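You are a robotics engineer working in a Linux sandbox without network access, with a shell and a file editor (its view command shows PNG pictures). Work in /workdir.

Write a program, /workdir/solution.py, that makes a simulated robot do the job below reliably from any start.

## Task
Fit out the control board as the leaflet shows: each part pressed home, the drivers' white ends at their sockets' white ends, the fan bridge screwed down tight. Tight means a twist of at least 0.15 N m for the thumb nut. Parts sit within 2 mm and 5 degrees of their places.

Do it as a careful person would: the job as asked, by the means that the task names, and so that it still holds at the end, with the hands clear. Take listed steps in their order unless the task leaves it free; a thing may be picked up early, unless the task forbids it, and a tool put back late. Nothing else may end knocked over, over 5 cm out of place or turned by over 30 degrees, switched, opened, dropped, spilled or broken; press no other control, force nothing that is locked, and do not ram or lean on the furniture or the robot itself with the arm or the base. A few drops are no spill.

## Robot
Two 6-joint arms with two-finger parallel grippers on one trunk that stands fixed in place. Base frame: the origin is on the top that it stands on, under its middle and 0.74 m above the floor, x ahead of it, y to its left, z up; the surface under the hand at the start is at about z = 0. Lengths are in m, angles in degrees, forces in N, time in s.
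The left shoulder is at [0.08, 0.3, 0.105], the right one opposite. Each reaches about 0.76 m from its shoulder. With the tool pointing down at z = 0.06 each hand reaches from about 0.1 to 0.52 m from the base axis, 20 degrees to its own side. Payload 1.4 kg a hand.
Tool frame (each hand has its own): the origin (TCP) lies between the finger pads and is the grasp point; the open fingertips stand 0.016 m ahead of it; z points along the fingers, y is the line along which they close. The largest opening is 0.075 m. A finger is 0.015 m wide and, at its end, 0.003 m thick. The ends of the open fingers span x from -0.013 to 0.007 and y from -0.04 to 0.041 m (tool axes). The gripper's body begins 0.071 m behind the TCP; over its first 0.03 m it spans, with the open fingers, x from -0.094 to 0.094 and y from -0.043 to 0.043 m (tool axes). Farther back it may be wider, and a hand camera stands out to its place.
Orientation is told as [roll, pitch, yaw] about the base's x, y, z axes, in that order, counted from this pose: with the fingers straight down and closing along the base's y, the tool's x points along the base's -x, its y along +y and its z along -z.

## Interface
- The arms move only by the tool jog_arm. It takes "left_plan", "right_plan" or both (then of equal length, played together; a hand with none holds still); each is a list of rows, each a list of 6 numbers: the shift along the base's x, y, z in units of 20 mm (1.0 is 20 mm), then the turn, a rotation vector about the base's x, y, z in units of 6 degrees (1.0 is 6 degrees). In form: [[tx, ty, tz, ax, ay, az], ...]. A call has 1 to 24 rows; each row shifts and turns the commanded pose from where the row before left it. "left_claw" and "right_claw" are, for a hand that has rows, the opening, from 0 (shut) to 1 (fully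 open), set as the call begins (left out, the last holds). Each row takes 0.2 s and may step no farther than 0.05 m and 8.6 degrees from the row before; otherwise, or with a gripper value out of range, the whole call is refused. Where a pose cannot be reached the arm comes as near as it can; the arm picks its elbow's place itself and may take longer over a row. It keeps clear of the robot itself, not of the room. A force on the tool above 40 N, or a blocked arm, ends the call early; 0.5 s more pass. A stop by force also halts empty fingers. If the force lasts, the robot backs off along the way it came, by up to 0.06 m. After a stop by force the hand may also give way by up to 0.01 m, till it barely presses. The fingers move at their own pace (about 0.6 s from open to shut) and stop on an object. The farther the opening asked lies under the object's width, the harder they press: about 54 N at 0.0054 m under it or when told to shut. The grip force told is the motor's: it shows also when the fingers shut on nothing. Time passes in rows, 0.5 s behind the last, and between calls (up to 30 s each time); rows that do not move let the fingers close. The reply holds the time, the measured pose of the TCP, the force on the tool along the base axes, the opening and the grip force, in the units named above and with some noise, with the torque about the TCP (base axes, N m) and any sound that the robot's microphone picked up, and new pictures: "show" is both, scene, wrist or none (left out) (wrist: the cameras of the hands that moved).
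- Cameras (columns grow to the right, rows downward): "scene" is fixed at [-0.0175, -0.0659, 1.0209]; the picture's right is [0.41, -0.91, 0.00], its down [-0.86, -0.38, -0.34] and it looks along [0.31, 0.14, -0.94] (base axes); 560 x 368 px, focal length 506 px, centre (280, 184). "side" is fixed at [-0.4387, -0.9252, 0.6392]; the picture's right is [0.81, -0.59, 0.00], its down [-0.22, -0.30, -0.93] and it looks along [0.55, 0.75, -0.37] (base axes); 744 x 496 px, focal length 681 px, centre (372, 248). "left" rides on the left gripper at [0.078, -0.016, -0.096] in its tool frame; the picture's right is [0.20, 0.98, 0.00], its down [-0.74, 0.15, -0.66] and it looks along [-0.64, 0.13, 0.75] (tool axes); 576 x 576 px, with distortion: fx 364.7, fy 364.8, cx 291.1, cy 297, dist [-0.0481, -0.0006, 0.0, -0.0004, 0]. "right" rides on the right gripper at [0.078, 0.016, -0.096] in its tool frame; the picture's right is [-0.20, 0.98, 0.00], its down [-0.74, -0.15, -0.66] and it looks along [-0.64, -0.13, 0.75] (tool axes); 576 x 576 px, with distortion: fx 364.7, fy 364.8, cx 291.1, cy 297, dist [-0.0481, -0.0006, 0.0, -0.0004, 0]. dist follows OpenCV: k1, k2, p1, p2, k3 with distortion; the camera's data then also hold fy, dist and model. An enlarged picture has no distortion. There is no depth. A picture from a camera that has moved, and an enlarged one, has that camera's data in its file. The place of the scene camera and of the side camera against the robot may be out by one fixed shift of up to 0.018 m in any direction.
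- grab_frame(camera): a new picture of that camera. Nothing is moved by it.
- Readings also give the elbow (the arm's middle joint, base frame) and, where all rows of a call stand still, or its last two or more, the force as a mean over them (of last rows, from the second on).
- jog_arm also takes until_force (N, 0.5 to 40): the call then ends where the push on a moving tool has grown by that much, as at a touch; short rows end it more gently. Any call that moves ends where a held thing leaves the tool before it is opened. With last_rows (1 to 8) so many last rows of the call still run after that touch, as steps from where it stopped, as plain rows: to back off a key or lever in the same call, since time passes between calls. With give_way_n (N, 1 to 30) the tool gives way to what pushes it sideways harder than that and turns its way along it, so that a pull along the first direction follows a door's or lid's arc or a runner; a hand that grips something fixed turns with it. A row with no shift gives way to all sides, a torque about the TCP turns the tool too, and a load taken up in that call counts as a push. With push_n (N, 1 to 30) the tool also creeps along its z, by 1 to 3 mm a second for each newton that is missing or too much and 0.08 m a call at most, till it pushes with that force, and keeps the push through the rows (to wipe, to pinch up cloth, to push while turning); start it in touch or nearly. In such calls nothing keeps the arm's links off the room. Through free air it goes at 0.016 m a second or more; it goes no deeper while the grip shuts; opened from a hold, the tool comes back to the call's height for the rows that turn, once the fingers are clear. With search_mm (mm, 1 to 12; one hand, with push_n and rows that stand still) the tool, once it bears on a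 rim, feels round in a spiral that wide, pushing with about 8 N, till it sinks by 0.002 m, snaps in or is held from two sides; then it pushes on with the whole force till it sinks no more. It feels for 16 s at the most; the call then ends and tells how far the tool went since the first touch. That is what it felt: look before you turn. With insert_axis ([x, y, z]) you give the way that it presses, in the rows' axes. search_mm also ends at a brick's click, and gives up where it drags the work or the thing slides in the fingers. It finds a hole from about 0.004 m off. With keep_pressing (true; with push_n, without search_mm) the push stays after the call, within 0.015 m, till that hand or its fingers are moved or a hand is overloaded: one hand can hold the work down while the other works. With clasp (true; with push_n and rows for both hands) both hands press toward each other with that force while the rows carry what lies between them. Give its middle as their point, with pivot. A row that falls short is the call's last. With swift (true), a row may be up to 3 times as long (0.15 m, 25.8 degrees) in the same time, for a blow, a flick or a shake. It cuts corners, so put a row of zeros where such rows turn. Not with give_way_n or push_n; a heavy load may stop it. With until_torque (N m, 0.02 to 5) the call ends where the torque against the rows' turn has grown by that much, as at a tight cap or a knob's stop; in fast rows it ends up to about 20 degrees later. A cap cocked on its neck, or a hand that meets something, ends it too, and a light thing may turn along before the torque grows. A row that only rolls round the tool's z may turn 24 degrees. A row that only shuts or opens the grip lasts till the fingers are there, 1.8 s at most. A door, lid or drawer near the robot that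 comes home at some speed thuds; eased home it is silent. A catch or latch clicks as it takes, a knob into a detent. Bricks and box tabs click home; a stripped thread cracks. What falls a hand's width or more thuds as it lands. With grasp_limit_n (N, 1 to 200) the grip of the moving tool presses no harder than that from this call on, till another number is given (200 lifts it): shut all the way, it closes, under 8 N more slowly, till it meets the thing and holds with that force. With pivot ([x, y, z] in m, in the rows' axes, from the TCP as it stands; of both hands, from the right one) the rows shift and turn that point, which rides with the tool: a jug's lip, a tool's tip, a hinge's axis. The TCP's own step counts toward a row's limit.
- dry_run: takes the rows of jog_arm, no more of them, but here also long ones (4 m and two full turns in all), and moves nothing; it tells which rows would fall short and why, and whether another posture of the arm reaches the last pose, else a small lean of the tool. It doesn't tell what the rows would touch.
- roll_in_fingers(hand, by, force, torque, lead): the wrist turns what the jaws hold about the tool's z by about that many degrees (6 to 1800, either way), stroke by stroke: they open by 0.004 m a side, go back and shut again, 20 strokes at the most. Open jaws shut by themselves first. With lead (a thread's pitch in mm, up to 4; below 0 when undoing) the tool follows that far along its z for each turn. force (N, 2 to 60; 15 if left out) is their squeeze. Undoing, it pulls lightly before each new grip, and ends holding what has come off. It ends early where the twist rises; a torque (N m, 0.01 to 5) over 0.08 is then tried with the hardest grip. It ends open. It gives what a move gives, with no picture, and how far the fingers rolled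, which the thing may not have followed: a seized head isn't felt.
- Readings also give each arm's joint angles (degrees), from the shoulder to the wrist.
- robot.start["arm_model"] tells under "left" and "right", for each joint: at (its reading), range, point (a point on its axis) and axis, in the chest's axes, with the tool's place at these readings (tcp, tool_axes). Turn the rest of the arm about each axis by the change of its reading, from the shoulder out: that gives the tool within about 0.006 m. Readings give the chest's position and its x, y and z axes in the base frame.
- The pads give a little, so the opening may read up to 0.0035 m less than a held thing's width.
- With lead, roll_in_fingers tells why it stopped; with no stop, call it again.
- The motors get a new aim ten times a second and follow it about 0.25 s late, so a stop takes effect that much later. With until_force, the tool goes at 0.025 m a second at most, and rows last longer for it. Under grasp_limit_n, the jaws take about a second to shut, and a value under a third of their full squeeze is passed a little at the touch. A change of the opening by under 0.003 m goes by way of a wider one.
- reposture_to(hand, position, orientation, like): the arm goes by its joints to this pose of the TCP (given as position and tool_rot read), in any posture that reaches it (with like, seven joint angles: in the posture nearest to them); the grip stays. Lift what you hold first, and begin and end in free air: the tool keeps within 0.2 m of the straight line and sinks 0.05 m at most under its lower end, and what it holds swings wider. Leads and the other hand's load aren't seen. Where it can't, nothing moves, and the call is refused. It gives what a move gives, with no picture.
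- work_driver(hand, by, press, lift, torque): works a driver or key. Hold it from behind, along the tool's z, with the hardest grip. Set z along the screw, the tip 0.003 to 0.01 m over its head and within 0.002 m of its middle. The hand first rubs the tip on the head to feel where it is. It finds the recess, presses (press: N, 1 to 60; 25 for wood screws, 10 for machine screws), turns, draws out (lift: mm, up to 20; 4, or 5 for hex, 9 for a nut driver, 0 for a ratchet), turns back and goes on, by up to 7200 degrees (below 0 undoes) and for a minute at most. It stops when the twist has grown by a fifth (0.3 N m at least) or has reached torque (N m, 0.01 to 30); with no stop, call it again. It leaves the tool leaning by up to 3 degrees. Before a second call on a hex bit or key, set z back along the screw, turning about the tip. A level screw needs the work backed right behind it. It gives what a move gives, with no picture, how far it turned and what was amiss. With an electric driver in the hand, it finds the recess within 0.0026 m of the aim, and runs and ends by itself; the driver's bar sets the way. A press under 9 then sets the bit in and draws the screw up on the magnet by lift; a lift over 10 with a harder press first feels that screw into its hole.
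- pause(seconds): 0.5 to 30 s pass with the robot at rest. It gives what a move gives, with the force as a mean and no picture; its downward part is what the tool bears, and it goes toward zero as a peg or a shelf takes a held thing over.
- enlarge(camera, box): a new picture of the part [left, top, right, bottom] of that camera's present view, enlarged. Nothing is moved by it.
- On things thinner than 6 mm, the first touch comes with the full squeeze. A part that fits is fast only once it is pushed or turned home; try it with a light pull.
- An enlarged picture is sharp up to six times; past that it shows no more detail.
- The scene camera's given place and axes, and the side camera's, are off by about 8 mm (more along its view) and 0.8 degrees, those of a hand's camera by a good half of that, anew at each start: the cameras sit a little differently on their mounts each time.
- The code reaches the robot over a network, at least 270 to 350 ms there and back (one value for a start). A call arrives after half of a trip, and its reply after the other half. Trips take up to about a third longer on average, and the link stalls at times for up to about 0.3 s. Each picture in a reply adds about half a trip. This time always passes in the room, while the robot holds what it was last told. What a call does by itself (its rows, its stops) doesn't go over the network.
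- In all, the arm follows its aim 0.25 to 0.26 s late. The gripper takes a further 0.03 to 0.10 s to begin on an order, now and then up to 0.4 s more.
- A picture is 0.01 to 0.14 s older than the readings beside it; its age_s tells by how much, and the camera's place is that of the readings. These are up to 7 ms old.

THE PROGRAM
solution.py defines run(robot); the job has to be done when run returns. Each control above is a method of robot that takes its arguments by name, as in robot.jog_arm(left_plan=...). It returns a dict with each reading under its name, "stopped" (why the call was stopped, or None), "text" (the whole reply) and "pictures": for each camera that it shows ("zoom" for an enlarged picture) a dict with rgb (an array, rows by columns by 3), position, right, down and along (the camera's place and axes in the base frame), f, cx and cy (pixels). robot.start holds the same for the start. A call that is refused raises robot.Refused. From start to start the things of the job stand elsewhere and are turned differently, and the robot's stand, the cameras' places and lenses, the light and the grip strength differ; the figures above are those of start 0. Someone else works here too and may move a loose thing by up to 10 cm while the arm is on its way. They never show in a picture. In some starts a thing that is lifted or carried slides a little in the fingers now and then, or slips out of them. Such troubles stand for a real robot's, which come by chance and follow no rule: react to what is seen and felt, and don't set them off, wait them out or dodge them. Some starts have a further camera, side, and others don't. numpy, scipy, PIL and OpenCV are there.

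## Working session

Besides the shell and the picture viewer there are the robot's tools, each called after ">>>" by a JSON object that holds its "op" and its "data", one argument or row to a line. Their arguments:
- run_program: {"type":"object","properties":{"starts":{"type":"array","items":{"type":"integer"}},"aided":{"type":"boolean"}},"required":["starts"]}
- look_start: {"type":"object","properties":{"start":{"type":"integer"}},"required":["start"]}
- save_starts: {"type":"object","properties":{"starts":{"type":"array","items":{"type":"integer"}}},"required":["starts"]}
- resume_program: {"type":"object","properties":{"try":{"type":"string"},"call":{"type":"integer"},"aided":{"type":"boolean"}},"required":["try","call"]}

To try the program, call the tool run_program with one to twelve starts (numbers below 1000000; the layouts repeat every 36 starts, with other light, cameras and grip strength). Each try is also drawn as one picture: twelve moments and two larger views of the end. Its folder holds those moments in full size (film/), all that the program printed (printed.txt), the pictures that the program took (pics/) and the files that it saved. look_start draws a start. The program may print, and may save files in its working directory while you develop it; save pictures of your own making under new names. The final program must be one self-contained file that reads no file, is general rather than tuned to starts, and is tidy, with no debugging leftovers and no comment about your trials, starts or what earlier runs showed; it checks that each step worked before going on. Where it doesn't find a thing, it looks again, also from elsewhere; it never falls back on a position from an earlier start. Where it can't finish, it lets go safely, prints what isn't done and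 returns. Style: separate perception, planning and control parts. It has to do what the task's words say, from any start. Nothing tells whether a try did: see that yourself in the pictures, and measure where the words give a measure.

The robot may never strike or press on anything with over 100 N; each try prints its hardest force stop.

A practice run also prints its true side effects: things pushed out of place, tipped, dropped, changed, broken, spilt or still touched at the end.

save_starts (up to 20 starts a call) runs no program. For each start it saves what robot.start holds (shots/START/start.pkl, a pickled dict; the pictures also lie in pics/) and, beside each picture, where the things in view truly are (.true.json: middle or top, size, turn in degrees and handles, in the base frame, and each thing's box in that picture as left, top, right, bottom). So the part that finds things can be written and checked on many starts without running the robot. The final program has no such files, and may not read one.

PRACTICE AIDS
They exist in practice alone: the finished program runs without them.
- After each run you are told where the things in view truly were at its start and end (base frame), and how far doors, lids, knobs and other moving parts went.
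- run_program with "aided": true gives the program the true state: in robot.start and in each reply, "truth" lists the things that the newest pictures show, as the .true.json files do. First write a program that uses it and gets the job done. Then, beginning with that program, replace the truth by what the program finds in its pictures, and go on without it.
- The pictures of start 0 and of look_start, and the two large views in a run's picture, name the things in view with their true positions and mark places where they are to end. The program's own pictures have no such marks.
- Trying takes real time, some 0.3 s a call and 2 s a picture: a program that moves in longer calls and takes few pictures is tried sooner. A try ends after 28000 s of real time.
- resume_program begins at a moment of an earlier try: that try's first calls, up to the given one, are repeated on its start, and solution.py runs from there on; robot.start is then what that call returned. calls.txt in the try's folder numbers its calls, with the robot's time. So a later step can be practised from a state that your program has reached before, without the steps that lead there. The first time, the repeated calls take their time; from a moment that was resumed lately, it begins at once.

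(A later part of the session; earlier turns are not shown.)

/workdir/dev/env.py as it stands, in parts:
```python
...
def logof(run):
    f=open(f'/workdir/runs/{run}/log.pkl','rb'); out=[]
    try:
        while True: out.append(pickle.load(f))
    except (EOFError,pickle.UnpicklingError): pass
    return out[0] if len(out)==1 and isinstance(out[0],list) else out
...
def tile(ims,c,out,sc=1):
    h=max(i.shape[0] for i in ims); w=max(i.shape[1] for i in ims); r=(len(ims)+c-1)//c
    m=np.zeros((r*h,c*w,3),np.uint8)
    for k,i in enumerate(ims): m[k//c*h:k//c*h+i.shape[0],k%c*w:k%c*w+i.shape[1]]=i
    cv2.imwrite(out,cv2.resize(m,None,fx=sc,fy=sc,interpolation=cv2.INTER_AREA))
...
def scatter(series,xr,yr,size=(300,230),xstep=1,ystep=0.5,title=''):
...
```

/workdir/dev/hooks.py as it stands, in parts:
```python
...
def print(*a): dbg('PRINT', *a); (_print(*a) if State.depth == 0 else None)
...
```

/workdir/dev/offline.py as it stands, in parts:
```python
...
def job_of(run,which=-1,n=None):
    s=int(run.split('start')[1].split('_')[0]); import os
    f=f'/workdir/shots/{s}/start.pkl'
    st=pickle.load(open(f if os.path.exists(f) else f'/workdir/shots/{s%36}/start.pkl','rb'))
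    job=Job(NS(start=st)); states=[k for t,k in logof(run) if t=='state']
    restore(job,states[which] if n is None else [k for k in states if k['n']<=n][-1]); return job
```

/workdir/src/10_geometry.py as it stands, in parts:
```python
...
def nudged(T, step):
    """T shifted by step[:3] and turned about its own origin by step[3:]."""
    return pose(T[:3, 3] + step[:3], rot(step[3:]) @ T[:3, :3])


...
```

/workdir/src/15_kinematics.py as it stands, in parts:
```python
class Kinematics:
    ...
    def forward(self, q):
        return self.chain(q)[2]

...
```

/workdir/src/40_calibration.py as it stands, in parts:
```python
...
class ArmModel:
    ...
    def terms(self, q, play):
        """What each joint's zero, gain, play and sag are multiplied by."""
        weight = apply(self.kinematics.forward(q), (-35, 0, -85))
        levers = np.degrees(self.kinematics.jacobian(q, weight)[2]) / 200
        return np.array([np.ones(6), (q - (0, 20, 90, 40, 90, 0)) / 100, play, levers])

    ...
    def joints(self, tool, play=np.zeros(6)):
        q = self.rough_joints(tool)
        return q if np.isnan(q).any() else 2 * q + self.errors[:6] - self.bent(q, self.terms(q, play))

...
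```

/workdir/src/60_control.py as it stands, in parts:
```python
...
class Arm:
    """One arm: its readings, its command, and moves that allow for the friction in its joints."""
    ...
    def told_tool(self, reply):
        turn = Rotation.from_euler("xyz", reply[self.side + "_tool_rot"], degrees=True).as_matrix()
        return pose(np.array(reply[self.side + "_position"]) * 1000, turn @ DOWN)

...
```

```bash
cd /workdir; cat dev/hooks.py dev/e5.py dev/build.sh dev/offline.py dev/fits.py dev/cmds.py dev/env.py
```

```text
# ---- development hooks ----
import pickle, time, sys, traceback, functools, collections
np.set_printoptions(precision=2, suppress=True, linewidth=200)
_logf = open('log.pkl', 'wb')
def log(tag, **k):
    pickle.dump((tag, k), _logf); _logf.flush()
def pack(view):
    return dict(png=cv2.imencode('.jpg', np.uint8(np.clip(view.rgb, 0, 255)), [cv2.IMWRITE_JPEG_QUALITY, 96, cv2.IMWRITE_JPEG_SAMPLING_FACTOR, cv2.IMWRITE_JPEG_SAMPLING_FACTOR_444])[1], f=view.f, cx=view.centre[0] + .5, cy=view.centre[1] + .5, camera=view.camera.copy())
G = collections.namedtuple('G', '')  # placeholder
class TimeUp(Exception): pass
class State: cap = 3000; over = 0; spy = None; job = None; depth = 0; shots = 0
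class Spy:
    def __init__(s, robot):
        s.r = robot; s.start = robot.start; s.Refused = robot.Refused; s.n = 0; s.t0 = time.time(); s.clock = 0; s.last = robot.start; State.spy = s
    def __getattr__(s, name):
        if name.startswith('__'): raise AttributeError(name)
        def call(**k):
            s.n += 1
            if s.clock > State.cap:
                State.over += 1
                if State.over == 1 or State.over > 40: raise TimeUp()
            r = getattr(s.r, name)(**k); s.clock = r.get('clock') or s.clock
            if 'left_position' in r: s.last = r
            extra = [l for l in r.get('text', '').split('\n') if l and not l.startswith(('left_', 'right_', 'chest', 'clock', 'left joints', 'right joints', 'stops so far')) and 'times; it has' not in l]
            if extra: dbg('[%s]' % name, ' | '.join(extra)[:500])
            log('call', n=s.n, name=name, args=k, reply={a: b for a, b in r.items() if a not in ('pictures', 'text')})
            return r
        return call
_out = open('debug.txt', 'w', buffering=1)
_print = print
def dbg(*a): _print('%4d %4.0f' % (State.spy.n, State.spy.clock) if State.spy else '', ' ' * State.depth, *a, file=_out)
def print(*a): dbg('PRINT', *a); (_print(*a) if State.depth == 0 else None)
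KINDS_ALL = [*SMALL_KINDS, BRIDGE]
NAMES = {id(k.shape): k.name for k in KINDS_ALL}; NAMES[id(BOARD)] = 'board'; NAMES[id(PAD)] = 'pad'; NAMES[id(STAND)] = 'stand'
for _g in range(-2, 80): NAMES[id(gripper_shape(_g))] = _g
SHAPES = {k.name: k.shape for k in KINDS_ALL} | {'board': BOARD, 'pad': PAD, 'stand': STAND}
def pb(blockers): return [(NAMES[id(s)], w) for s, w in blockers if id(s) in NAMES]
def show(v):
    if isinstance(v, Part): return '%s@%s up%s' % (v.kind.name, np.round(v.middle), np.round(v.pose[2, :3], 1))
    if isinstance(v, Arm): return v.side
    if isinstance(v, Kind): return v.name
    if isinstance(v, Move):
        lean = lambda T: round(float(np.degrees(np.arccos(np.clip(-(T @ v.grasp)[2, 2], -1, 1))) * np.sign((T @ v.grasp)[2, 0] + 1e-9)))
        return 'Move(%.1f %s w%.0f+%.0f lean %d>%d %s up%s org%s)' % (v.cost, 'LR'[v.arm], v.width, v.spare, lean(v.source), lean(v.target), 'final' if v.final else np.round(v.target[:2, 3]), np.round(v.target[2, :3]), np.round(inv(v.grasp)[:3, 3], 1))
    if isinstance(v, np.ndarray): return str(np.round(v[:3, 3], 1)) if v.shape == (4, 4) else str(np.round(v, 2)) if v.size < 8 else ''
    if isinstance(v, (tuple, list)): return '(' + ' '.join(show(x) for x in v[:3]) + ')'
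    if isinstance(v, (float, np.floating)): return '%.2f' % v
    return str(v) if isinstance(v, (str, int, bool, np.bool_, type(None))) else ''
def trace(cls, name, after=None, enter=False):
    f = getattr(cls, name)
    @functools.wraps(f)
    def g(self, *a, **k):
        head = name + ' ' + ' '.join(show(x) for x in a)
        if enter: dbg('>', head)
        State.depth += 1; t = time.process_time()
        try: r = f(self, *a, **k)
        except Setback as e:
            State.depth -= 1
            if not getattr(e, 'told', 0): e.told = 1; dbg('SETBACK in', head, ':', e)
            raise
        State.depth -= 1; t = time.process_time() - t
        extra = after(self, r, *a, **k) if after else ''
        if extra is not None and not (enter and r is None and not extra): dbg(name if enter else head, '->', show(r), extra, '(cpu %.0f)' % t if t > 4 and not enter else '')
        return r
    setattr(cls, name, g)
def keep(tag, view, shape, where, blockers, **k):
    State.shots += 1
    log('fit', n=State.shots, call=State.spy.n, caller=tag, view=pack(view), pose=where, blockers=pb(blockers), shape=NAMES.get(id(shape)), **k); return '#%d' % State.shots
_track, _identify, _fit_shape, _Chart = track, identify, fit_shape, Chart
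def track(view, kind, expected, prior, blockers, *a):
    fit = _track(view, kind, expected, prior, blockers, *a); c = sys._getframe(1).f_code.co_name
    dbg(c, keep(c, view, kind.shape, fit.pose, blockers, start=expected, prior=prior), np.round(difference(fit.pose, expected), 1), 'sup %.2f' % fit.support); return fit
def identify(views, kinds, centre, *a, **kw):
    r = _identify(views, kinds, centre, *a, **kw)
    if r:
        p = r[0].part; dbg('identify', keep('identify', views[-1][0], p.kind.shape, p.pose, views[-1][1], centre=centre, kinds=[k.name for k in kinds], nviews=len(views)), show(p), 'ev %.0f lead %.0f sup %.2f low %.1f' % (r[0].evidence, lead_of(r), r[0].support, p.corners[:, 2].min()))
    return r
def fit_shape(view, shape, start, prior, reach=1.5, blockers=(), **k):
    fit = _fit_shape(view, shape, start, prior, reach, blockers, **k); f = sys._getframe(1); c = f.f_code.co_name
    if c == 'register':
        p = f.f_locals['point']; dbg(NAMES[id(shape)], keep(c, view, shape, fit.pose, blockers, start=start), np.round(apply(fit.pose @ inv(start), p) - p, 1), 'sup %.2f n %d' % (fit.support, fit.points))
    return fit
_find_in_seat = find_in_seat
def find_in_seat(view, kind, seat, blockers):
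    fit = _find_in_seat(view, kind, seat, blockers); dbg('seat', keep('seat', view, kind.shape, fit.pose, blockers, start=seat), 'sup %.2f' % fit.support); return fit
class Chart(_Chart):
    def __init__(s, view, blockers):
        _Chart.__init__(s, view, blockers); dbg('chart', keep('chart', view, PAD, np.eye(4), blockers), np.round(view.camera[:3, 3]))
def _force(arm): return 'F%s gap %.1f' % (np.array(State.spy.last[arm.side + '_contact_force']), arm.gap)
def _rel(arm): return ('part-seat %s ' % np.round(offset_from(arm.load.kind, arm.carried, State.seatpose), 1) if arm.load and getattr(State, 'seatpose', None) is not None and np.linalg.norm(arm.carried[:3, 3] - State.seatpose[:3, 3]) < 25 else 'z %.1f ' % arm.tool[2, 3]) + _force(arm)
def snapshot(job):
    b = job.bench; t = b.terrain
    return dict(n=State.spy.n, fixtures={NAMES[id(s)]: w for s, w in b.fixtures.items()}, parts=[(p.kind.name, p.pose, p.covariance, p.home) for p in b.parts], terrain=np.packbits([t.free, t.shown, t.paper]),
                arms=[dict(errors=a.model.errors, q=a.q, aim=a.aim, play=a.play, lead=a.lead, in_step=a.in_step, gap=a.gap) for a in job.trunk.arms], undone=list(job.undone))
def restore(job, d):
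    b = job.bench; K = {k.name: k for k in KINDS_ALL}
    b.fixtures = {SHAPES[n]: w for n, w in d['fixtures'].items()}; b.parts = [Part(K[n], w, c, h) for n, w, c, h in d['parts']]
    b.terrain.free, b.terrain.shown, b.terrain.paper = np.unpackbits(d['terrain'])[:3 * NOWHERE.size].reshape(3, *NOWHERE.shape) > 0; b.terrain.update()
    for a, s in zip(job.trunk.arms, d['arms']):
        a.model.adopt(s['errors']); a.q, a.aim, a.play, a.lead, a.in_step, a.gap = (s[k] for k in ('q', 'aim', 'play', 'lead', 'in_step', 'gap'))
    job.undone = list(d['undone'])
_advance = Job.advance
def advance(self, part, seat):
    State.seatpose = seat; log('state', **snapshot(self)); return _advance(self, part, seat)
Job.advance = advance
def _surveyed(self, r, *a):
    if State.job: log('state', **snapshot(State.job))
    return 'missing %s fixtures %s' % ([k.name for k in KINDS_ALL if self.bench.missing(k)], [NAMES[id(s)] for s in self.bench.fixtures])
trace(Eyes, 'calibrate'); trace(Eyes, 'survey', _surveyed, True); trace(Eyes, 'check_seat')
trace(Trunk, 'move', lambda *a, **k: None); trace(Arm, 'jog', lambda *a, **k: None)
trace(Arm, 'lower', lambda s, r, *a: _rel(s)); trace(Arm, 'push', lambda s, r, *a: _rel(s))
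trace(Hands, 'pick', lambda s, r, *a: _force(r), True); trace(Hands, 'reach_round', lambda s, r, p, m: 'err %s' % np.round(difference(r.tool, p.pose @ m.grasp), 1))
trace(Hands, 'set_down', None, True); trace(Hands, 'insert', None, True); trace(Hands, 'line_up', lambda s, r, arm, seat: _rel(arm) + ' q3 %.0f' % arm.q[2]); trace(Hands, 'press', None, True); trace(Hands, 'recover', None, True)
trace(Hands, 'screw_down', None, True); trace(Job, 'plan'); trace(Job, 'make_room', None, True); trace(Job, 'advance', None, True); trace(Job, 'fit', None, True)
_init = Job.__init__
def __init__(self, robot): _init(self, robot); State.job = self
Job.__init__ = __init__
_follow = Arm.follow
def follow(self, way, *a, **k):
    _follow(self, way, *a, **k)
    if k.get('force'): State.twists.append('%.2f/%.1f' % (self.torque[2], (self.aim - self.q)[5]))
Arm.follow = follow
_stroke = Hands.stroke
def stroke(self, arm, *a):
    State.twists = []
    try: return _stroke(self, arm, *a)
    finally: dbg('twists', ' '.join(State.twists))
Hands.stroke = stroke
def start_number(): return int(os.getcwd().split('start')[-1].split('_')[0])
_run = run
def run(robot):
    try: _run(Spy(robot))
    except TimeUp: dbg('TIME UP')
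    except Exception: dbg(traceback.format_exc()); raise
    finally: dbg('END wall %.0f cpu %.0f' % (time.time() - State.spy.t0, time.process_time()))
ONLY = {1: (3, 4), 2: (3, 4), 24: (0,), 18: (0,)}
State.cap = 1400
def carry_out(self):
    self.eyes.calibrate(); self.eyes.survey()
    for k in ONLY[start_number()]:
        for name, kind, place in STEPS[k]: self.fit(name, kind, self.bench.board @ pose(place))
Job.carry_out = carry_out
def nut_truth():
    tr = State.truth['things'] if isinstance(State.truth, dict) else State.truth
    return [(t['centre'], t['yaw']) for t in tr if 'nut' in t['name']]
State.truth = None
_ga = Spy.__getattr__
def __getattr__(s, name):
    f = _ga(s, name)
    def call(**k):
        r = f(**k)
        if r.get('truth'): State.truth = r['truth']
        return r
    return call
Spy.__getattr__ = __getattr__
_stroke2 = Hands.stroke
def stroke(self, arm, tools, opening, n):
    global NUT_TWIST
    try: dbg('truth', nut_truth())
    except Exception as e: dbg('truth?', repr(e), str(State.truth)[:600])
    r = _stroke2(self, arm, tools, opening, n)
    if r and start_number() == 2 and not getattr(State, 'cracked', 0):
        State.cracked = 1; keep, NUT_TWIST = NUT_TWIST, 9
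        try:
            for _ in range(2):
                arm.view(); dbg('EXTRA truth', nut_truth()); arm.settle(tools[0], (0.6, 0.6, 1.5, 1.5, 1.5, 5), EZ * 7, rounds=3)
                _stroke2(self, arm, tools[:26], opening, 5)
            arm.view(); dbg('EXTRA truth', nut_truth())
        finally: NUT_TWIST = keep
    return r
Hands.stroke = stroke
#!/bin/bash
# build.sh [dev files...]: sources, then any development additions
cd /workdir; cat src/*.py "$@" > solution.py; python3 -m py_compile solution.py && wc -l solution.py
exec(open('/workdir/dev/env.py').read())
KINDS_ALL=[*SMALL_KINDS,BRIDGE]; SHAPES={k.name:k.shape for k in KINDS_ALL}|{'board':BOARD,'pad':PAD,'stand':STAND}
_h=open('/workdir/dev/hooks.py').read()
exec(_h[_h.index('def restore('):_h.index('_advance =')]); exec(_h[_h.index('def show('):_h.index('def trace(')])
def shp(n): return SHAPES[n] if n in SHAPES else gripper_shape(n)
def job_of(run,which=-1,n=None):
    s=int(run.split('start')[1].split('_')[0]); import os
    f=f'/workdir/shots/{s}/start.pkl'
    st=pickle.load(open(f if os.path.exists(f) else f'/workdir/shots/{s%36}/start.pkl','rb'))
    job=Job(NS(start=st)); states=[k for t,k in logof(run) if t=='state']
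    restore(job,states[which] if n is None else [k for k in states if k['n']<=n][-1]); return job
# fits.py run n1 n2 ... : overlay of logged fits
exec(open('/workdir/dev/env.py').read())
K={k.name:k.shape for k in [*SMALL_KINDS,BRIDGE]}|{'board':BOARD,'pad':PAD,'stand':STAND}
def shp(n): return K[n] if n in K else gripper_shape(n)
ims=[]; run=None; L=None; raw=False
for a in sys.argv[1:]:
    if a=='raw': raw=True; continue
    if 'start' in a: run=a; L={k['n']:k for t,k in logof(run) if t=='fit'}; continue
    k=L[int(a)]; v=unpack(k['view']); bl=[(shp(n),w) for n,w in k['blockers']]
    im=draw(v,shp(k['shape']),k['pose'],blockers=bl) if k['caller']!='chart' else bgr(v)
    cv2.putText(im,'%s #%s %s'%(run,a,k['caller']),(4,16),0,.55,(255,255,255)); ims.append(im)
    if raw: ims.append(bgr(v))
c=3 if len(ims)<=6 and not raw else 4
tile(ims,min(c,len(ims)),'tmp/a.png',1 if len(ims)<=3 else 0.8 if len(ims)<=6 else 0.62)
# cmds.py run side first last : commanded and reached joints
exec(open('/workdir/dev/offline.py').read())
run,side,a,b=sys.argv[1],sys.argv[2],int(sys.argv[3]),int(sys.argv[4])
log=logof(run); job=job_of(run,n=a); arm=job.trunk.arms[side=='right']; n0=[k['n'] for t,k in log if t=='state' and k['n']<=a][-1]
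K=arm.kinematics; cmd=K.forward(arm.aim); q=arm.q; print('lead',arm.lead)
for t,k in log:
    if t!='call' or not n0<k['n']<=b: continue
    rows=k['args'].get(side+'_plan')
    if not rows: 
        if k['n']>=a: print(k['n'],k['name'])
        continue
    cs=[]
    for r in rows: cmd=nudged(cmd,np.array(r)*Arm.ROW); cs.append(K.joints(cmd))
    q2=K.joints(arm.told_tool(k['reply']))
    if k['n']>=a: print(k['n'],len(rows),'want',cs[-1]-q,'lead',cs[-2]-cs[-1],'got',q2-q,'q',np.round(q2))
    q=q2
import sys,pickle,time,glob
sys.path.insert(0,'/workdir/dev')
for f in sorted(glob.glob('/workdir/src/*.py')): exec(compile(open(f).read(),f,'exec'))
from util import pics
from types import SimpleNamespace as NS
np.set_printoptions(precision=2,suppress=True,linewidth=170)
def unpack(p):
    return View(dict(rgb=cv2.imdecode(p['png'],1),f=p['f'],cx=p['cx'],cy=p['cy']),p['camera'])
def logof(run):
    f=open(f'/workdir/runs/{run}/log.pkl','rb'); out=[]
    try:
        while True: out.append(pickle.load(f))
    except (EOFError,pickle.UnpicklingError): pass
    return out[0] if len(out)==1 and isinstance(out[0],list) else out
def bgr(view): return np.clip(view.rgb[...,::-1],0,255).astype(np.uint8).copy()
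def draw(view,shape,T,im=None,col=(0,255,255),blockers=()):
    im=bgr(view) if im is None else im
    o=Outline(view,shape,T,3,blockers)
    for p in o.pixels: im[int(round(p[1])),int(round(p[0]))]=col
    return im
def tile(ims,c,out,sc=1):
    h=max(i.shape[0] for i in ims); w=max(i.shape[1] for i in ims); r=(len(ims)+c-1)//c
    m=np.zeros((r*h,c*w,3),np.uint8)
    for k,i in enumerate(ims): m[k//c*h:k//c*h+i.shape[0],k%c*w:k%c*w+i.shape[1]]=i
    cv2.imwrite(out,cv2.resize(m,None,fx=sc,fy=sc,interpolation=cv2.INTER_AREA))
import json
def picfile(f):
    p=json.load(open(f[:-4]+'.json')); p['rgb']=cv2.imread(f)[...,::-1].copy()
    for k in('position','right','down','along'): p[k]=np.array(p[k])
    return p
def scatter(series,xr,yr,size=(300,230),xstep=1,ystep=0.5,title=''):
    im=np.full((size[1],size[0],3),255,np.uint8)
    X=lambda x:int((x-xr[0])/(xr[1]-xr[0])*(size[0]-1)); Y=lambda y:int((yr[1]-y)/(yr[1]-yr[0])*(size[1]-1))
    for x in np.arange(np.ceil(xr[0]/xstep)*xstep,xr[1],xstep): cv2.line(im,(X(x),0),(X(x),size[1]),(210,210,210) if abs(x)>1e-9 else (90,90,90))
    for y in np.arange(np.ceil(yr[0]/ystep)*ystep,yr[1],ystep): cv2.line(im,(0,Y(y)),(size[0],Y(y)),(210,210,210) if abs(y)>1e-9 else (90,90,90))
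    for pts,col in series:
        for x,y in pts:
            if np.isfinite(x+y): cv2.circle(im,(X(x),Y(y)),2,col,-1)
    cv2.putText(im,title,(3,12),0,0.45,(0,0,0)); cv2.rectangle(im,(0,0),(size[0]-1,size[1]-1),(0,0,0))
    return im
```

```bash
cd /workdir; sed -n '/FEED/,$p' runs/018_start18/debug.txt | cut -c1-230 | head -90
```

```text
 311  649  > fit driver FEED gold driver [392.7 -60.2  24.1]
 311  649   > survey [392.7  -60.24  24.1 ] (gold driver)
 313  654    chart #101 [ 438. -103.  240.]
 316  663    chart #102 [437.   8. 236.]
 317  663    identify #103 gold driver@[361.  68.  17.] up[0.  0.1 1. ] ev 221 lead 75 sup 0.64 low 5.1
 317  663   survey -> None missing [] fixtures ['board', 'stand', 'pad'] 
 317  663   > advance gold driver@[361.  68.  18.] up[0.  0.1 1. ] [392.7 -60.2  24.1]
 319  670    identify #104 gold driver@[361.  70.  17.] up[0. 0. 1.] ev 257 lead 172 sup 0.51 low 5.1
 319  670    plan gold driver@[361.  70.  18.] up[0. 0. 1.]  -> Move(2.9 L w15+11 lean -31>-30 final up[0. 0. 1.] org[ 7.5 -0.  21.1])  (cpu 6)
 319  670    > pick gold driver@[361.  70.  18.] up[0. 0. 1.] Move(2.9 L w15+11 lean -31>-30 final up[0. 0. 1.] org[ 7.5 -0.  21.1])
 321  683      refit #105 [-1.6 -3.6 -1.2 -1.  -0.3  0.4] sup 0.51
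 331  701      lower 34.24 -> None z 36.9 F[-4.2  1.5  6.4] gap 25.8 
 331  701     reach_round gold driver@[361.  70.  18.] up[0. 0. 1.] Move(2.9 L w15+11 lean -31>-30 final up[0. 0. 1.] org[ 7.5 -0.  21.1]) -> left err [ 0.7 -0.5  2.6 -0.4  0.5 -0.1] 
 334  705     measure_load #106 [-0.1  0.2 -0.4  0.2  4.3  0.4] sup 0.27
 334  705    SETBACK in pick gold driver@[361.  70.  18.] up[0. 0. 1.] Move(2.9 L w15+11 lean -31>-30 final up[0. 0. 1.] org[ 7.5 -0.  21.1]) : the gold driver can't be made out in the fingers
 334  705   PRINT driver FEED: the gold driver can't be made out in the fingers; trying again
 334  705   > recover 
 336  710    > set_down left
 337  713       [jog_arm] stopped in row 9 (left hand): the force on the tool passed its limit at 41 N (the readings are from after the stop); the commanded pose is now the measured one
 337  713      SETBACK in jog ([ 36.26   8.37 114.94  29.78  82.88 -11.95] [ 36.26   6.96 111.72  34.4   82.88 -11.95] [ 37.24   5.81 109.74  38.58  81.62 -15.18]) None : the left arm stopped early: stopped in row 9 (left hand): t
 339  717    > set_down left
 341  720       [jog_arm] stopped in row 7 (left hand): the force on the tool passed its limit at 40 N (the readings are from after the stop); the commanded pose is now the measured one
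 341  720      SETBACK in jog ([ 37.83  10.76 110.59  37.28  81.44 -30.24] [ 37.83   9.49 107.23  41.91  81.44 -30.24] [ 39.04   7.82 105.91  45.72  79.81 -33.08]) None : the left arm stopped early: stopped in row 7 (left hand): t
 343  725    > set_down left
 345  728       [jog_arm] stopped in row 6 (left hand): the force on the tool passed its limit at 45 N (the readings are from after the stop); the commanded pose is now the measured one
 345  728      SETBACK in jog ([ 38.11  12.76 106.97  43.23  79.99 -40.52] [ 38.11  11.6  103.55  47.81  79.99 -40.52] [ 40.21   8.35 105.83  50.12  77.83 -42.35]) None : the left arm stopped early: stopped in row 6 (left hand): t
 347  732    > set_down left
 349  735       [jog_arm] stopped in row 6 (left hand): the force on the tool passed its limit at 46 N (the readings are from after the stop); the commanded pose is now the measured one
 349  735      SETBACK in jog ([ 38.71  11.91 107.92  43.29  80.14 -44.74] [ 38.71  10.83 104.7   47.6   80.14 -44.74] [ 40.84   7.44 106.95  49.28  78.94 -43.09]) None : the left arm stopped early: stopped in row 6 (left hand): t
 351  739   > advance gold driver@[360.  67.  18.] up[0. 0. 1.] [392.7 -60.2  24.1]
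 354  744    identify #107 gold driver@[370.  58.  27.] up[-0.3 -0.  -0.9] ev -34 lead 7 sup 0.10 low 13.3
 354  744   SETBACK in advance gold driver@[360.  67.  18.] up[0. 0. 1.] [392.7 -60.2  24.1] : the gold driver is not where it was
 354  744   PRINT driver FEED: the gold driver is not where it was; trying again
 354  744   > recover 
 354  744    > recover 
 354  744     Traceback (most recent call last):
  File "solution.py", line 2401, in fit
    if self.advance(part, seat):
       ~~~~~~~~~~~~^^^^^^^^^^^^
  File "solution.py", line 2547, in g
    try: r = f(self, *a, **k)
             ~^^^^^^^^^^^^^^^
  File "solution.py", line 2595, in advance
    State.seatpose = seat; log('state', **snapshot(self)); return _advance(self, part, seat)
                                                                  ~~~~~~~~^^^^^^^^^^^^^^^^^^
  File "solution.py", line 2413, in advance
    self.eyes.inspect(part)
    ~~~~~~~~~~~~~~~~~^^^^^^
  File "solution.py", line 2034, in inspect
    raise Setback(f"the {part.kind.name} is not where it was")
<run_path>.Setback: the gold driver is not where it was

During handling of the above exception, another exception occurred:

Traceback (most recent call last):
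  File "solution.py", line 2481, in run
    job.carry_out()
    ~~~~~~~~~~~~~^^
  File "solution.py", line 2632, in carry_out
    for name, kind, place in STEPS[k]: self.fit(name, kind, self.bench.board @ pose(place))
                                       ~~~~~~~~^^^^^^^^^^^^^^^^^^^^^^^^^^^^^^^^^^^^^^^^^^^^
  File "solution.py", line 2547, in g
    try: r = f(self, *a, **k)
             ~^^^^^^^^^^^^^^^
  File "solution.py", line 2406, in fit
    self.hands.recover()
    ~~~~~~~~~~~~~~~~~~^^
  File "solution.py", line 2547, in g
    try: r = f(self, *a, **k)
             ~^^^^^^^^^^^^^^^
  File "solution.py", line 2341, in recover
    self.back_off(arm)
    ~~~~~~~~~~~~~^^^^^
  File "solution.py", line 2327, in back_off
    self.eyes.lose(arm.load, arm.carried[:3, 3])
    ~~~~~~~~~~~~~~^^^^^^^^^^^^^^^^^^^^^^^^^^^^^^
  File "solution.py", line 2040, in lose
    self.bench.parts.remove(part)
    ~~~~~~~~~~~~~~~~~~~~~~~^^^^^^
ValueError: list.remove(x): x not in list

During handling of the above exception, another exception occurred:

Traceback (most recent call last):
  File "solution.py", line 2623, in run
    try: _run(Spy(robot))
         ~~~~^^^^^^^^^^^^
  File "solution.py", line 2485, in run
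    job.hands.recover()
    ~~~~~~~~~~~~~~~~~^^
```

```bash
cd /workdir; python3 dev/cmds.py 018_start24 left 234 276 | cut -c1-200; awk '$1>=220 && $1<=280' runs/018_start24/debug.txt | cut -c1-200
```

```text
lead {-1: array([-0.42, -0.71, -0.62, -0.61, -0.5 , -0.63]), 1: array([0.42, 0.74, 0.62, 0.42, 0.44, 0.32])}
234 enlarge
235 8 want [-0.51  1.16  2.05 -3.78 -0.66 -0.47] lead [-0.43  0.68  0.62 -0.52 -0.47 -0.47] got [-0.22  1.5   1.62 -3.03 -0.53 -0.15] q [ 56.  15. 116.  11. 131.  44.]
236 4 want [-0.01  0.06 -0.   -0.1   1.04  0.68] lead [-0.   -0.   -0.    0.    0.47  0.47] got [ 0.12 -0.06  0.04  0.38  1.14  1.46] q [ 56.  15. 116.  12. 132.  45.]
237 4 want [-0.01  0.4  -0.   -0.85 -0.05 -1.81] lead [ 0.    0.68  0.   -0.53  0.   -0.42] got [-0.    0.43  0.01 -0.27 -0.03 -1.32] q [ 56.  15. 116.  11. 132.  44.]
238 4 want [-0.01  0.05 -0.   -0.65 -0.05 -0.52] lead [ 0.   -0.    0.   -0.53  0.   -0.42] got [ 0.07  0.02  0.02 -0.13  0.06 -0.15] q [ 56.  15. 116.  11. 132.  44.]
239 4 want [-0.01  0.05 -0.   -0.61 -0.05 -0.61] lead [ 0.   -0.    0.   -0.53  0.   -0.42] got [ 0.04  0.   -0.21  0.18 -0.05 -0.35] q [ 56.  15. 116.  11. 132.  43.]
240 4 want [-0.01  0.05 -0.   -0.58 -0.05 -0.56] lead [ 0.   -0.    0.   -0.53  0.   -0.42] got [ 0.04 -0.06  0.04 -0.04 -0.05 -0.02] q [ 56.  15. 116.  11. 132.  43.]
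241 enlarge
242 4 want [ 0.02  0.    0.11 -0.21 -0.03  1.89] lead [-0.   -0.   -0.    0.   -0.    0.42] got [0.04 0.04 0.08 0.07 0.04 2.  ] q [ 56.  15. 116.  11. 132.  45.]
243 4 want [-0.01  0.05 -0.   -0.1  -0.05  0.27] lead [-0.   -0.   -0.    0.   -0.    0.44] got [ 0.07  0.01 -0.11  0.5   0.09  0.86] q [ 56.  15. 116.  12. 132.  46.]
244 4 want [-0.01  0.05 -0.   -0.77 -0.05 -1.62] lead [ 0.   -0.    0.   -0.53  0.   -0.41] got [ 0.03 -0.03  0.   -0.21 -0.02 -1.17] q [ 56.  15. 116.  12. 132.  45.]
245 4 want [-0.01  0.05 -0.   -0.68 -0.05 -0.87] lead [ 0.   -0.    0.   -0.53  0.   -0.41] got [-0.04 -0.1   0.16 -0.38 -0.13 -0.48] q [ 56.  15. 116.  11. 132.  45.]
246 4 want [-0.01  0.05 -0.   -0.4  -0.05 -0.47] lead [ 0.   -0.    0.   -0.53  0.   -0.41] got [ 0.03  0.1  -0.19  0.23  0.1   0.05] q [ 56.  15. 116.  12. 132.  45.]
247 enlarge
248 4 want [ 0.01 -0.08  0.17 -0.58 -0.12 -0.69] lead [ 0.   -0.    0.   -0.53  0.   -0.41] got [-0.02  0.    0.    0.14 -0.07 -0.32] q [ 56.  15. 116.  12. 132.  44.]
249 4 want [-0.01  0.05 -0.   -0.5  -0.05 -0.22] lead [-0.   -0.    0.   -0.52  0.   -0.  ] got [-0.   -0.01 -0.02  0.05  0.01 -0.05] q [ 56.  15. 116.  12. 132.  44.]
250 4 want [-0.01  0.05 -0.   -0.53 -0.05 -0.22] lead [-0.   -0.    0.   -0.52  0.   -0.  ] got [ 0.06  0.02 -0.1   0.11  0.03  0.11] q [ 56.  15. 116.  12. 132.  44.]
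251 4 want [-0.01  0.05 -0.   -0.56 -0.05 -0.68] lead [ 0.   -0.    0.   -0.53  0.   -0.41] got [ 0.02 -0.05  0.09 -0.2  -0.   -0.4 ] q [ 56.  15. 116.  12. 132.  44.]
252 4 want [-0.01  0.05 -0.   -0.49 -0.05 -0.63] lead [ 0.   -0.    0.   -0.53  0.   -0.41] got [ 0.07 -0.01  0.01 -0.03 -0.04 -0.28] q [ 57.  15. 116.  12. 132.  44.]
253 enlarge
254 4 want [ 0.01 -0.01  0.13 -0.8  -0.05 -1.24] lead [ 0.   -0.    0.   -0.53  0.   -0.41] got [ 0.03  0.05 -0.22  0.18  0.1  -0.75] q [ 57.  15. 116.  12. 132.  43.]
255 4 want [-0.01  0.05 -0.   -0.1   0.4   1.82] lead [-0.   -0.   -0.    0.    0.46  0.41] got [ 0.07  0.02 -0.09  0.4   0.39  2.1 ] q [ 57.  15. 116.  12. 132.  45.]
256 4 want [-0.01  0.05 -0.   -0.63 -0.04 -1.51] lead [ 0.   -0.    0.   -0.53  0.   -0.41] got [ 0.11 -0.03  0.08 -0.31  0.02 -1.01] q [ 57.  15. 116.  12. 132.  44.]
257 4 want [-0.01  0.05 -0.   -0.1   0.52  1.12] lead [-0.   -0.   -0.    0.    0.47  0.41] got [ 0.1   0.03 -0.05  0.2   0.54  1.41] q [ 57.  15. 116.  12. 133.  46.]
258 4 want [-0.01  0.4  -0.   -0.74 -0.03 -1.97] lead [ 0.    0.66  0.   -0.53  0.   -0.41] got [ 0.06  0.42 -0.09 -0.05  0.07 -1.77] q [ 57.  16. 116.  12. 133.  44.]
259 enlarge
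260 4 want [-0.01 -0.05  0.13 -0.93 -0.14 -0.89] lead [ 0.   -0.    0.   -0.53  0.   -0.41] got [ 0.12 -0.05  0.08 -0.46 -0.06 -0.64] q [ 57.  16. 116.  12. 133.  43.]
261 4 want [-0.01  0.03 -0.   -0.1   0.71  1.92] lead [-0.   -0.   -0.    0.    0.48  0.41] got [ 0.04 -0.01 -0.03  0.31  0.62  2.24] q [ 57.  16. 116.  12. 134.  45.]
262 4 want [-0.01  0.03 -0.   -0.64 -0.01 -1.76] lead [ 0.   -0.    0.   -0.53  0.   -0.41] got [ 0.01  0.07 -0.08  0.26  0.09 -1.34] q [ 57.  16. 116.  12. 134.  44.]
263 4 want [-0.01  0.03 -0.   -0.75 -0.01 -0.22] lead [-0.   -0.    0.   -0.52  0.   -0.  ] got [ 0.03 -0.07  0.11 -0.23  0.   -0.06] q [ 57.  16. 116.  12. 134.  44.]
264 4 want [-0.01  0.03 -0.   -0.66 -0.01 -0.41] lead [ 0.   -0.    0.   -0.53  0.   -0.41] got [ 0.13  0.15 -0.18  0.19  0.11  0.01] q [ 57.  16. 116.  12. 134.  44.]
265 enlarge
266 4 want [-0.06 -0.17  0.19 -1.   -0.17 -1.16] lead [ 0.   -0.    0.   -0.53  0.   -0.41] got [-0.04 -0.08  0.09 -0.19 -0.15 -0.56] q [ 57.  16. 116.  12. 134.  43.]
267 4 want [-0.01  0.03 -0.   -0.81 -0.01 -0.68] lead [ 0.   -0.    0.   -0.53  0.   -0.41] got [ 0.03  0.06 -0.15  0.19  0.08  0.15] q [ 57.  16. 115.  12. 134.  44.]
268 4 want [-0.01  0.03 -0.   -0.52  0.28  0.51] lead [-0.   -0.    0.   -0.52  0.5   0.41] got [ 0.15 -0.12  0.14 -0.    0.33  0.96] q [ 57.  16. 116.  12. 134.  44.]
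269 4 want [-0.01  0.41 -0.   -0.74  0.39 -0.23] lead [ 0.    0.65  0.   -0.53  0.49 -0.  ] got [ 0.22  0.49 -0.04 -0.08  0.54  0.09] q [ 58.  16. 116.  12. 135.  45.]
270 4 want [-0.01  0.01 -0.   -0.76  0.41 -0.23] lead [ 0.   -0.    0.   -0.53  0.47 -0.  ] got [ 0.04  0.02 -0.03  0.02  0.29  0.08] q [ 58.  16. 116.  12. 135.  45.]
271 enlarge
272 4 want [-0.04 -0.07  0.06 -1.02 -0.09 -1.58] lead [ 0.   -0.    0.   -0.53  0.   -0.41] got [-0.08 -0.01  0.02 -0.62 -0.02 -1.27] q [ 58.  16. 116.  11. 135.  43.]
273 4 want [-0.01  0.01 -0.   -0.1   0.25  1.38] lead [-0.   -0.   -0.   -0.    0.5   0.41] got [ 0.05 -0.06  0.03  0.46  0.2   1.58] q [ 58.  16. 116.  12. 135.  45.]
274 4 want [-0.01  0.01 -0.   -0.67 -0.   -0.98] lead [ 0.   -0.    0.   -0.53  0.   -0.41] got [ 0.01 -0.03  0.02 -0.05 -0.05 -0.43] q [ 58.  16. 116.  12. 135.  45.]
275 4 want [-0.01  0.01 -0.   -0.68 -0.   -0.77] lead [ 0.   -0.    0.   -0.53  0.   -0.41] got [ 0.02  0.06 -0.11  0.15  0.07 -0.2 ] q [ 58.  16. 116.  12. 135.  44.]
276 4 want [-0.01  0.01 -0.   -0.77 -0.   -0.53] lead [ 0.   -0.    0.   -0.53  0.   -0.41] got [ 0.06 -0.01 -0.   -0.02 -0.02 -0.05] q [ 58.  16. 116.  12. 135.  44.]
 221  536      refit #74 [ 0.7  0.5  0.1 -0.4 -0.3  0.1] sup 0.87
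 228  549      lower 20.70 -> None z 20.9 F[-0.2 -0.1  0.6] gap 26.7 
 228  549     reach_round blue driver@[186. 328.  10.] up[-0. -1. -0.] Move(4.1 L w15+11 lean 38>-55 final up[0. 0. 1.] org[ 7.7 -0.  19. ]) -> left err [-0.5 -1.1  0.2 -0.1  0.1  0.2] 
 231  553     measure_load #75 [ 0.   1.2  0.1 -0.2 -0.1  0.2] sup 0.88
 231  553    pick -> left F[ 0.8 -0.7  0.7] gap 14.2 
 231  553    > insert left [371.8  -1.7  24.1]
 234  562      measure_load #76 [ 0.1  0.  -0.1 -0.2 -0.4  0. ] sup 0.80
 234  562      board #77 [ 0.7  0.7 -0.7] sup 0.68 n 1646
 241  574      measure_load #78 [-0.1  0.   0.2 -0.  -0.2 -0. ] sup 0.79
 241  574      board #79 [-1.4 -1.3  0.1] sup 0.76 n 1543
 247  583      measure_load #80 [ 0.1 -0.  -0.1  0.   0.1  0. ] sup 0.80
 247  583      board #81 [-0.1  0.2  0.1] sup 0.75 n 1520
 253  592      measure_load #82 [-0.1  0.   0.1  0.1 -0.   0.1] sup 0.79
 253  592      board #83 [-0.   0.  -0.3] sup 0.75 n 1550
 259  601      measure_load #84 [ 0.  -0.  -0.   0.1  0.   0.1] sup 0.78
 259  601      board #85 [ 0.2 -0.2 -0. ] sup 0.73 n 1526
 265  610      measure_load #86 [ 0.2 -0.  -0.1 -0.   0.5 -0.1] sup 0.82
 265  610      board #87 [-0.2 -0.2  0.1] sup 0.74 n 1522
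 271  618      measure_load #88 [ 0.1 -0.  -0.1 -0.   0.2 -0.1] sup 0.79
 271  618      board #89 [ 0.  -0.1  0.3] sup 0.74 n 1450
 276  628     SETBACK in line_up left [371.8  -1.7  24.1] : the blue driver could not be lined up
 276  628   PRINT driver Y: the blue driver could not be lined up; trying again
 276  628   > recover 
 278  632    > set_down left
```

```bash
cd /workdir; ls runs | tail -30; cat > dev/bias.py <<'EOF'
# bias.py run... : where the joints come to rest against their command
exec(open('/workdir/dev/offline.py').read())
ims=[]
for run in sys.argv[1:]:
    log=logof(run); job=job_of(run,0)
    for ai,arm in enumerate(job.trunk.arms):
        side=arm.side; K=arm.kinematics; cmd=None; rows_=[]
        for t,k in log:
            if t=='state': cmd=K.forward(k['arms'][ai]['aim']); q=k['arms'][ai]['q']; continue
            if t!='call' or cmd is None: continue
            if k['name']=='reposture_to' and k['args']['hand']==side: cmd=None; continue
            rows=k['args'].get(side+'_plan')
            if not rows: continue
            if k['reply']['stopped']: cmd=None; continue
            cs=[]
            for r in rows: cmd=nudged(cmd,np.array(r)*Arm.ROW); cs.append(K.joints(cmd))
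            q2=K.joints(arm.told_tool(k['reply']))
            if len(cs)>=4 and np.abs(cs[-2]-cs[-3]).max()<1e-3 and np.abs(cs[-2]-cs[-1]).max()>0.1:
                lev=arm.model.terms(q2,np.zeros(6))[3]
                rows_.append((q2-q,cs[-2]-cs[-1],q2-cs[-2],lev,q2))
            q=q2
        if len(rows_)<15: continue
        mv,ld,res,lev,Q=map(np.array,zip(*rows_))
        out=[]
        for j in range(6):
            ok=(np.abs(mv[:,j])>0.3)&(np.abs(ld[:,j])>0.1)&(np.sign(mv[:,j])==np.sign(ld[:,j]))&(np.abs(mv).max(1)<8)
            w=np.sign(mv[:,j])
            ims.append(scatter([(list(zip(lev[ok&(w>0),j],res[ok&(w>0),j])),(0,0,255)),(list(zip(lev[ok&(w<0),j],res[ok&(w<0),j])),(255,0,0))],(-2.2,2.2) if j<3 else (-1,1),(-1.5,1.5),size=(250,170),xstep=.5,title='%s %s J%d'%(run[-7:],side[0],j+1)))
tile(ims,6,'tmp/a.png')
EOF
python3 dev/bias.py 018_start24 018_start18 018_start1 018_start2
```

```text
009_start2
009_start3
010_start0
010_start4
011_start0
011_start3
011_start5
011_start7
012_start0
012_start1
012_start2
012_start7
013_start21
013_start27
013_start28
013_start3
014_start0
014_start1
014_start2
014_start4
015_start1
015_start2
015_start21
015_start3
016_start1
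017_start1
018_start1
018_start18
018_start2
018_start24
```

View /workdir/tmp/a.png

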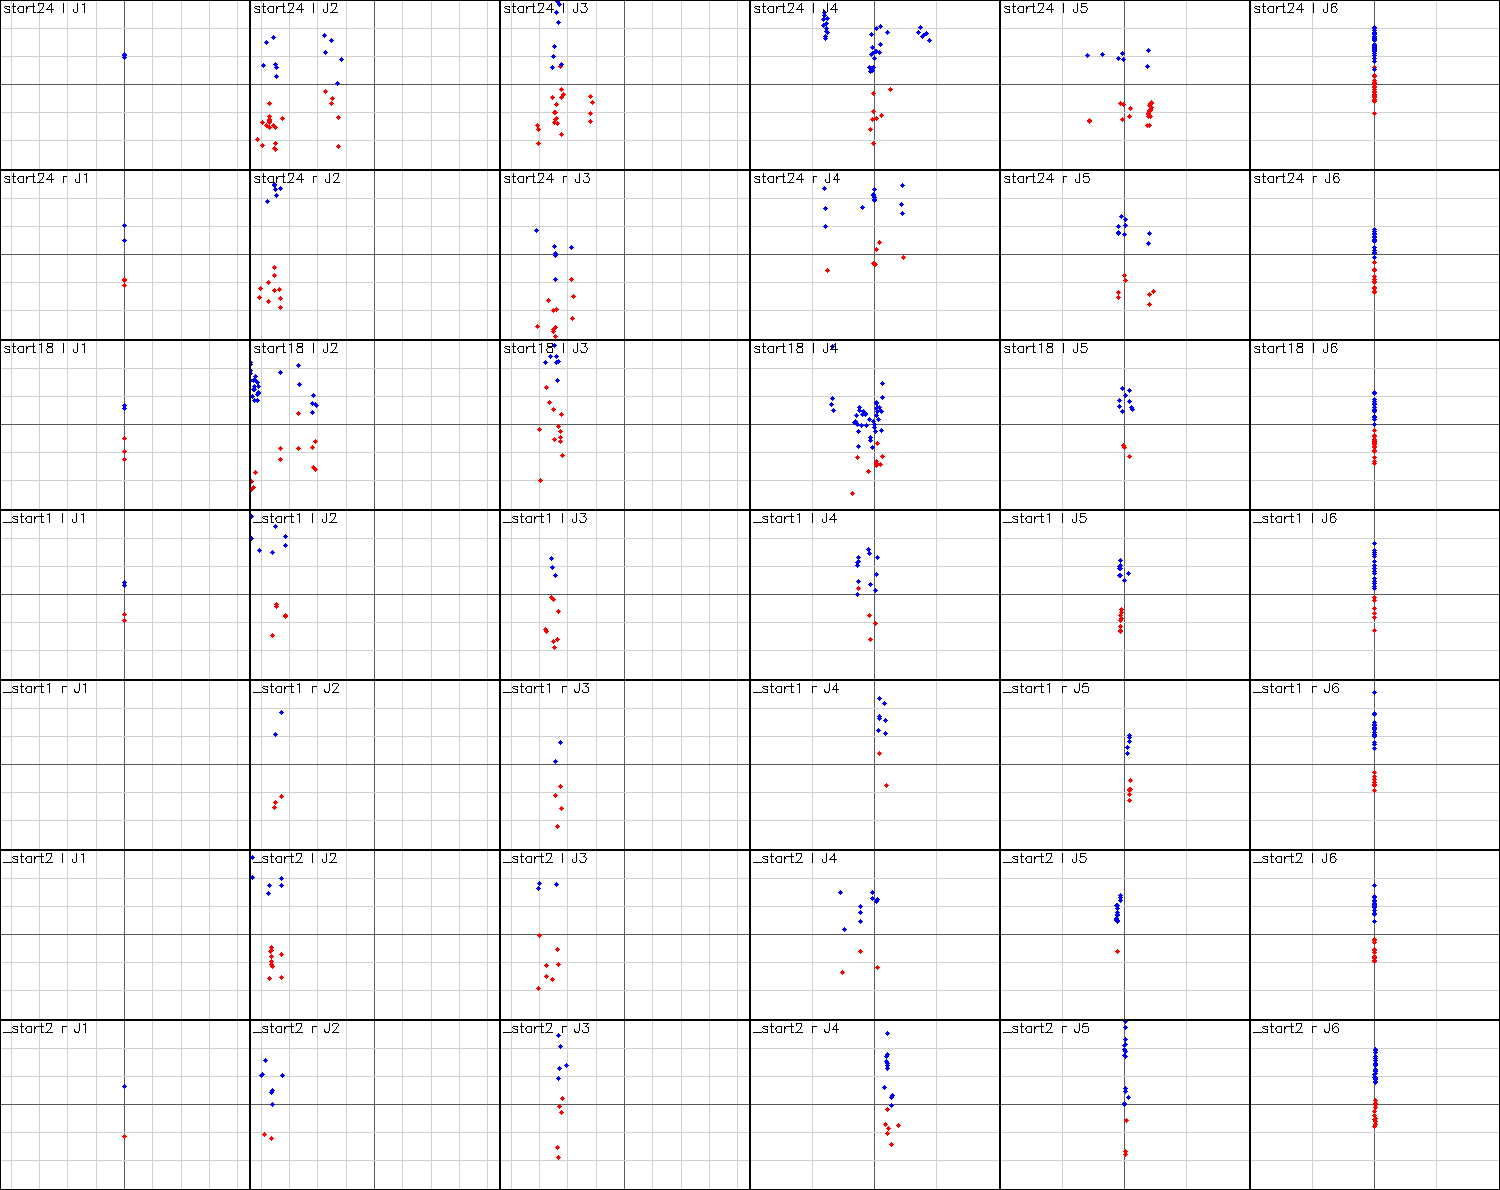

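```bash
cd /workdir; sed -e 's/lev=arm.model.terms(q2,np.zeros(6))\[3\]/lev=np.full(6,k["n"])/' -e 's/(-2.2,2.2) if j<3 else (-1,1)/(0,600)/' -e 's/xstep=.5/xstep=100/' dev/bias.py > dev/bias2.py; python3 dev/bias2.py 018_start24 018_start18 015_start21 015_start3
```

```text
(no output)
```

View /workdir/tmp/a.png

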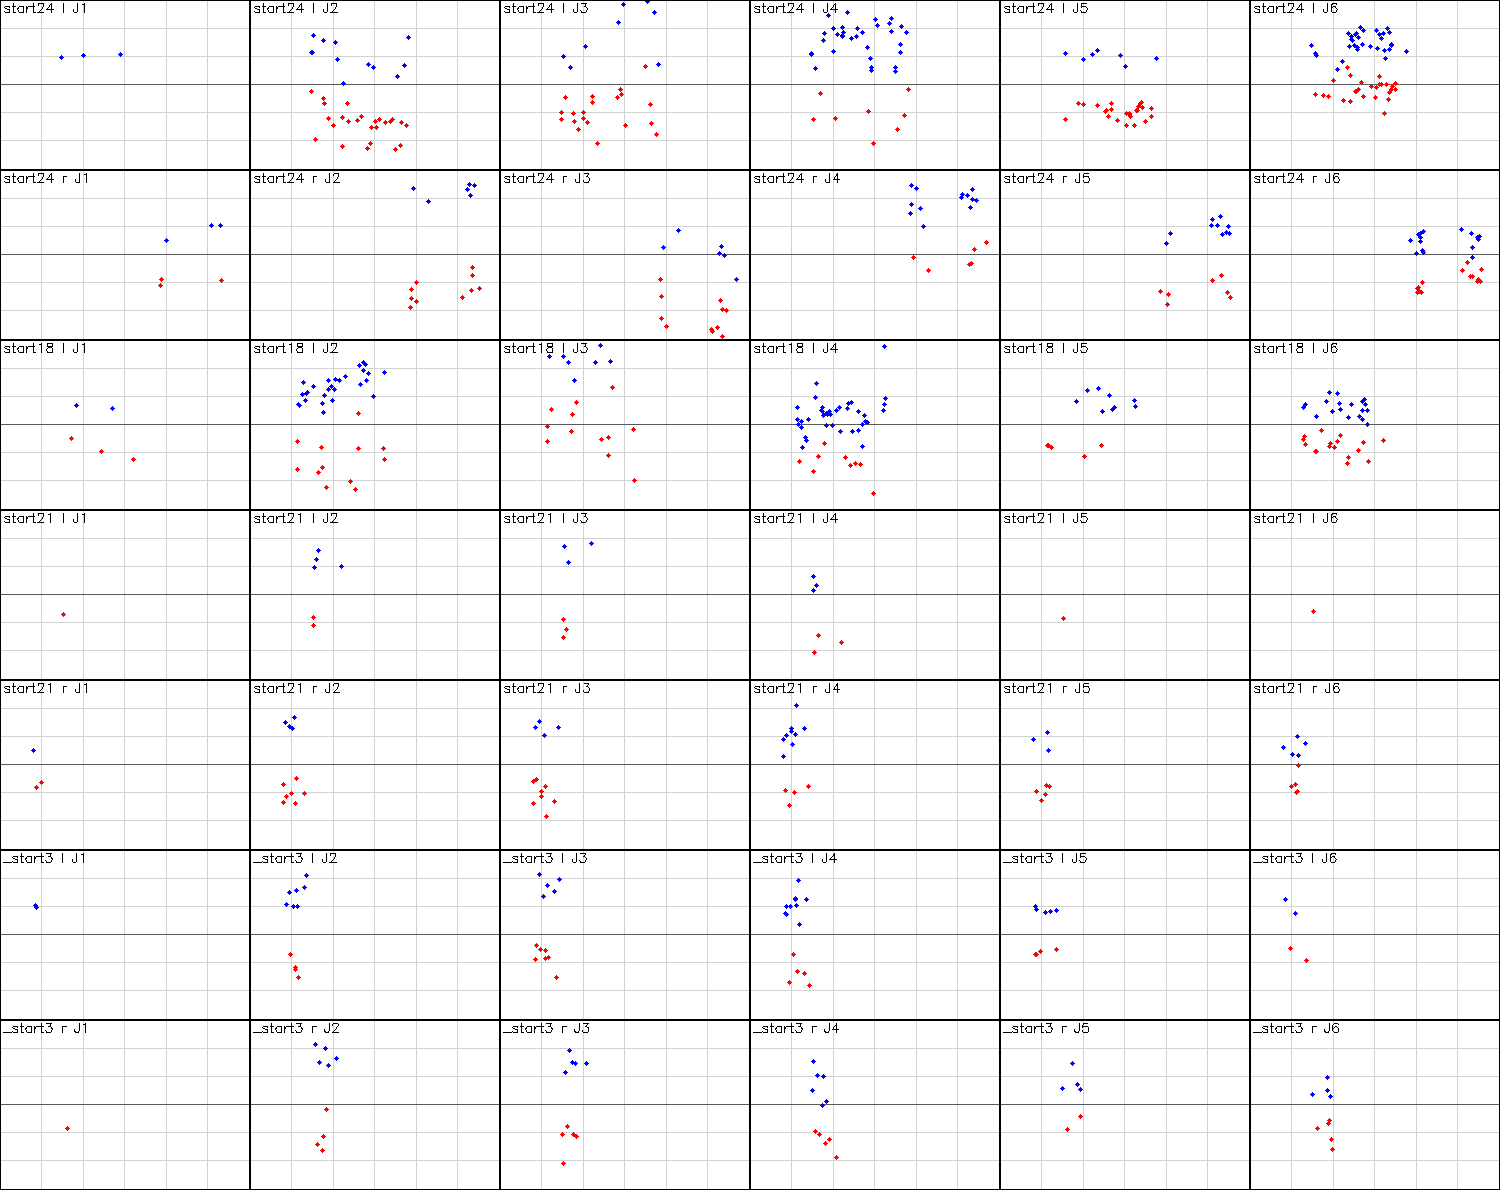

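```bash
cd /workdir; for r in 018_start24 018_start18 018_start1 018_start2; do echo == $r; grep -n '\[jog_arm\]\|\[reposture' runs/$r/debug.txt | grep -v 'heard: snap$' | cut -c1-260 | head -14; done; python3 - <<'EOF'
exec(open('/workdir/dev/offline.py').read())
for run in ('018_start24','018_start18'):
    print(run,[(k['n'],k['args']['hand']) for t,k in logof(run) if t=='call' and k['name']=='reposture_to'])
EOF
```

```text
== 018_start24
== 018_start18
210: 337  713       [jog_arm] stopped in row 9 (left hand): the force on the tool passed its limit at 41 N (the readings are from after the stop); the commanded pose is now the measured one
213: 341  720       [jog_arm] stopped in row 7 (left hand): the force on the tool passed its limit at 40 N (the readings are from after the stop); the commanded pose is now the measured one
216: 345  728       [jog_arm] stopped in row 6 (left hand): the force on the tool passed its limit at 45 N (the readings are from after the stop); the commanded pose is now the measured one
219: 349  735       [jog_arm] stopped in row 6 (left hand): the force on the tool passed its limit at 46 N (the readings are from after the stop); the commanded pose is now the measured one
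== 018_start1
== 018_start2
168: 318  779      [jog_arm] stopped in row 5 (left hand): the held thing left the tool; the commanded pose is now the measured one
180: 334  813      [jog_arm] stopped in row 5 (left hand): the held thing left the tool; the commanded pose is now the measured one
018_start24 [(3, 'right'), (5, 'left')]
018_start18 [(3, 'right'), (5, 'left'), (340, 'left'), (344, 'left'), (348, 'left'), (352, 'left')]
```

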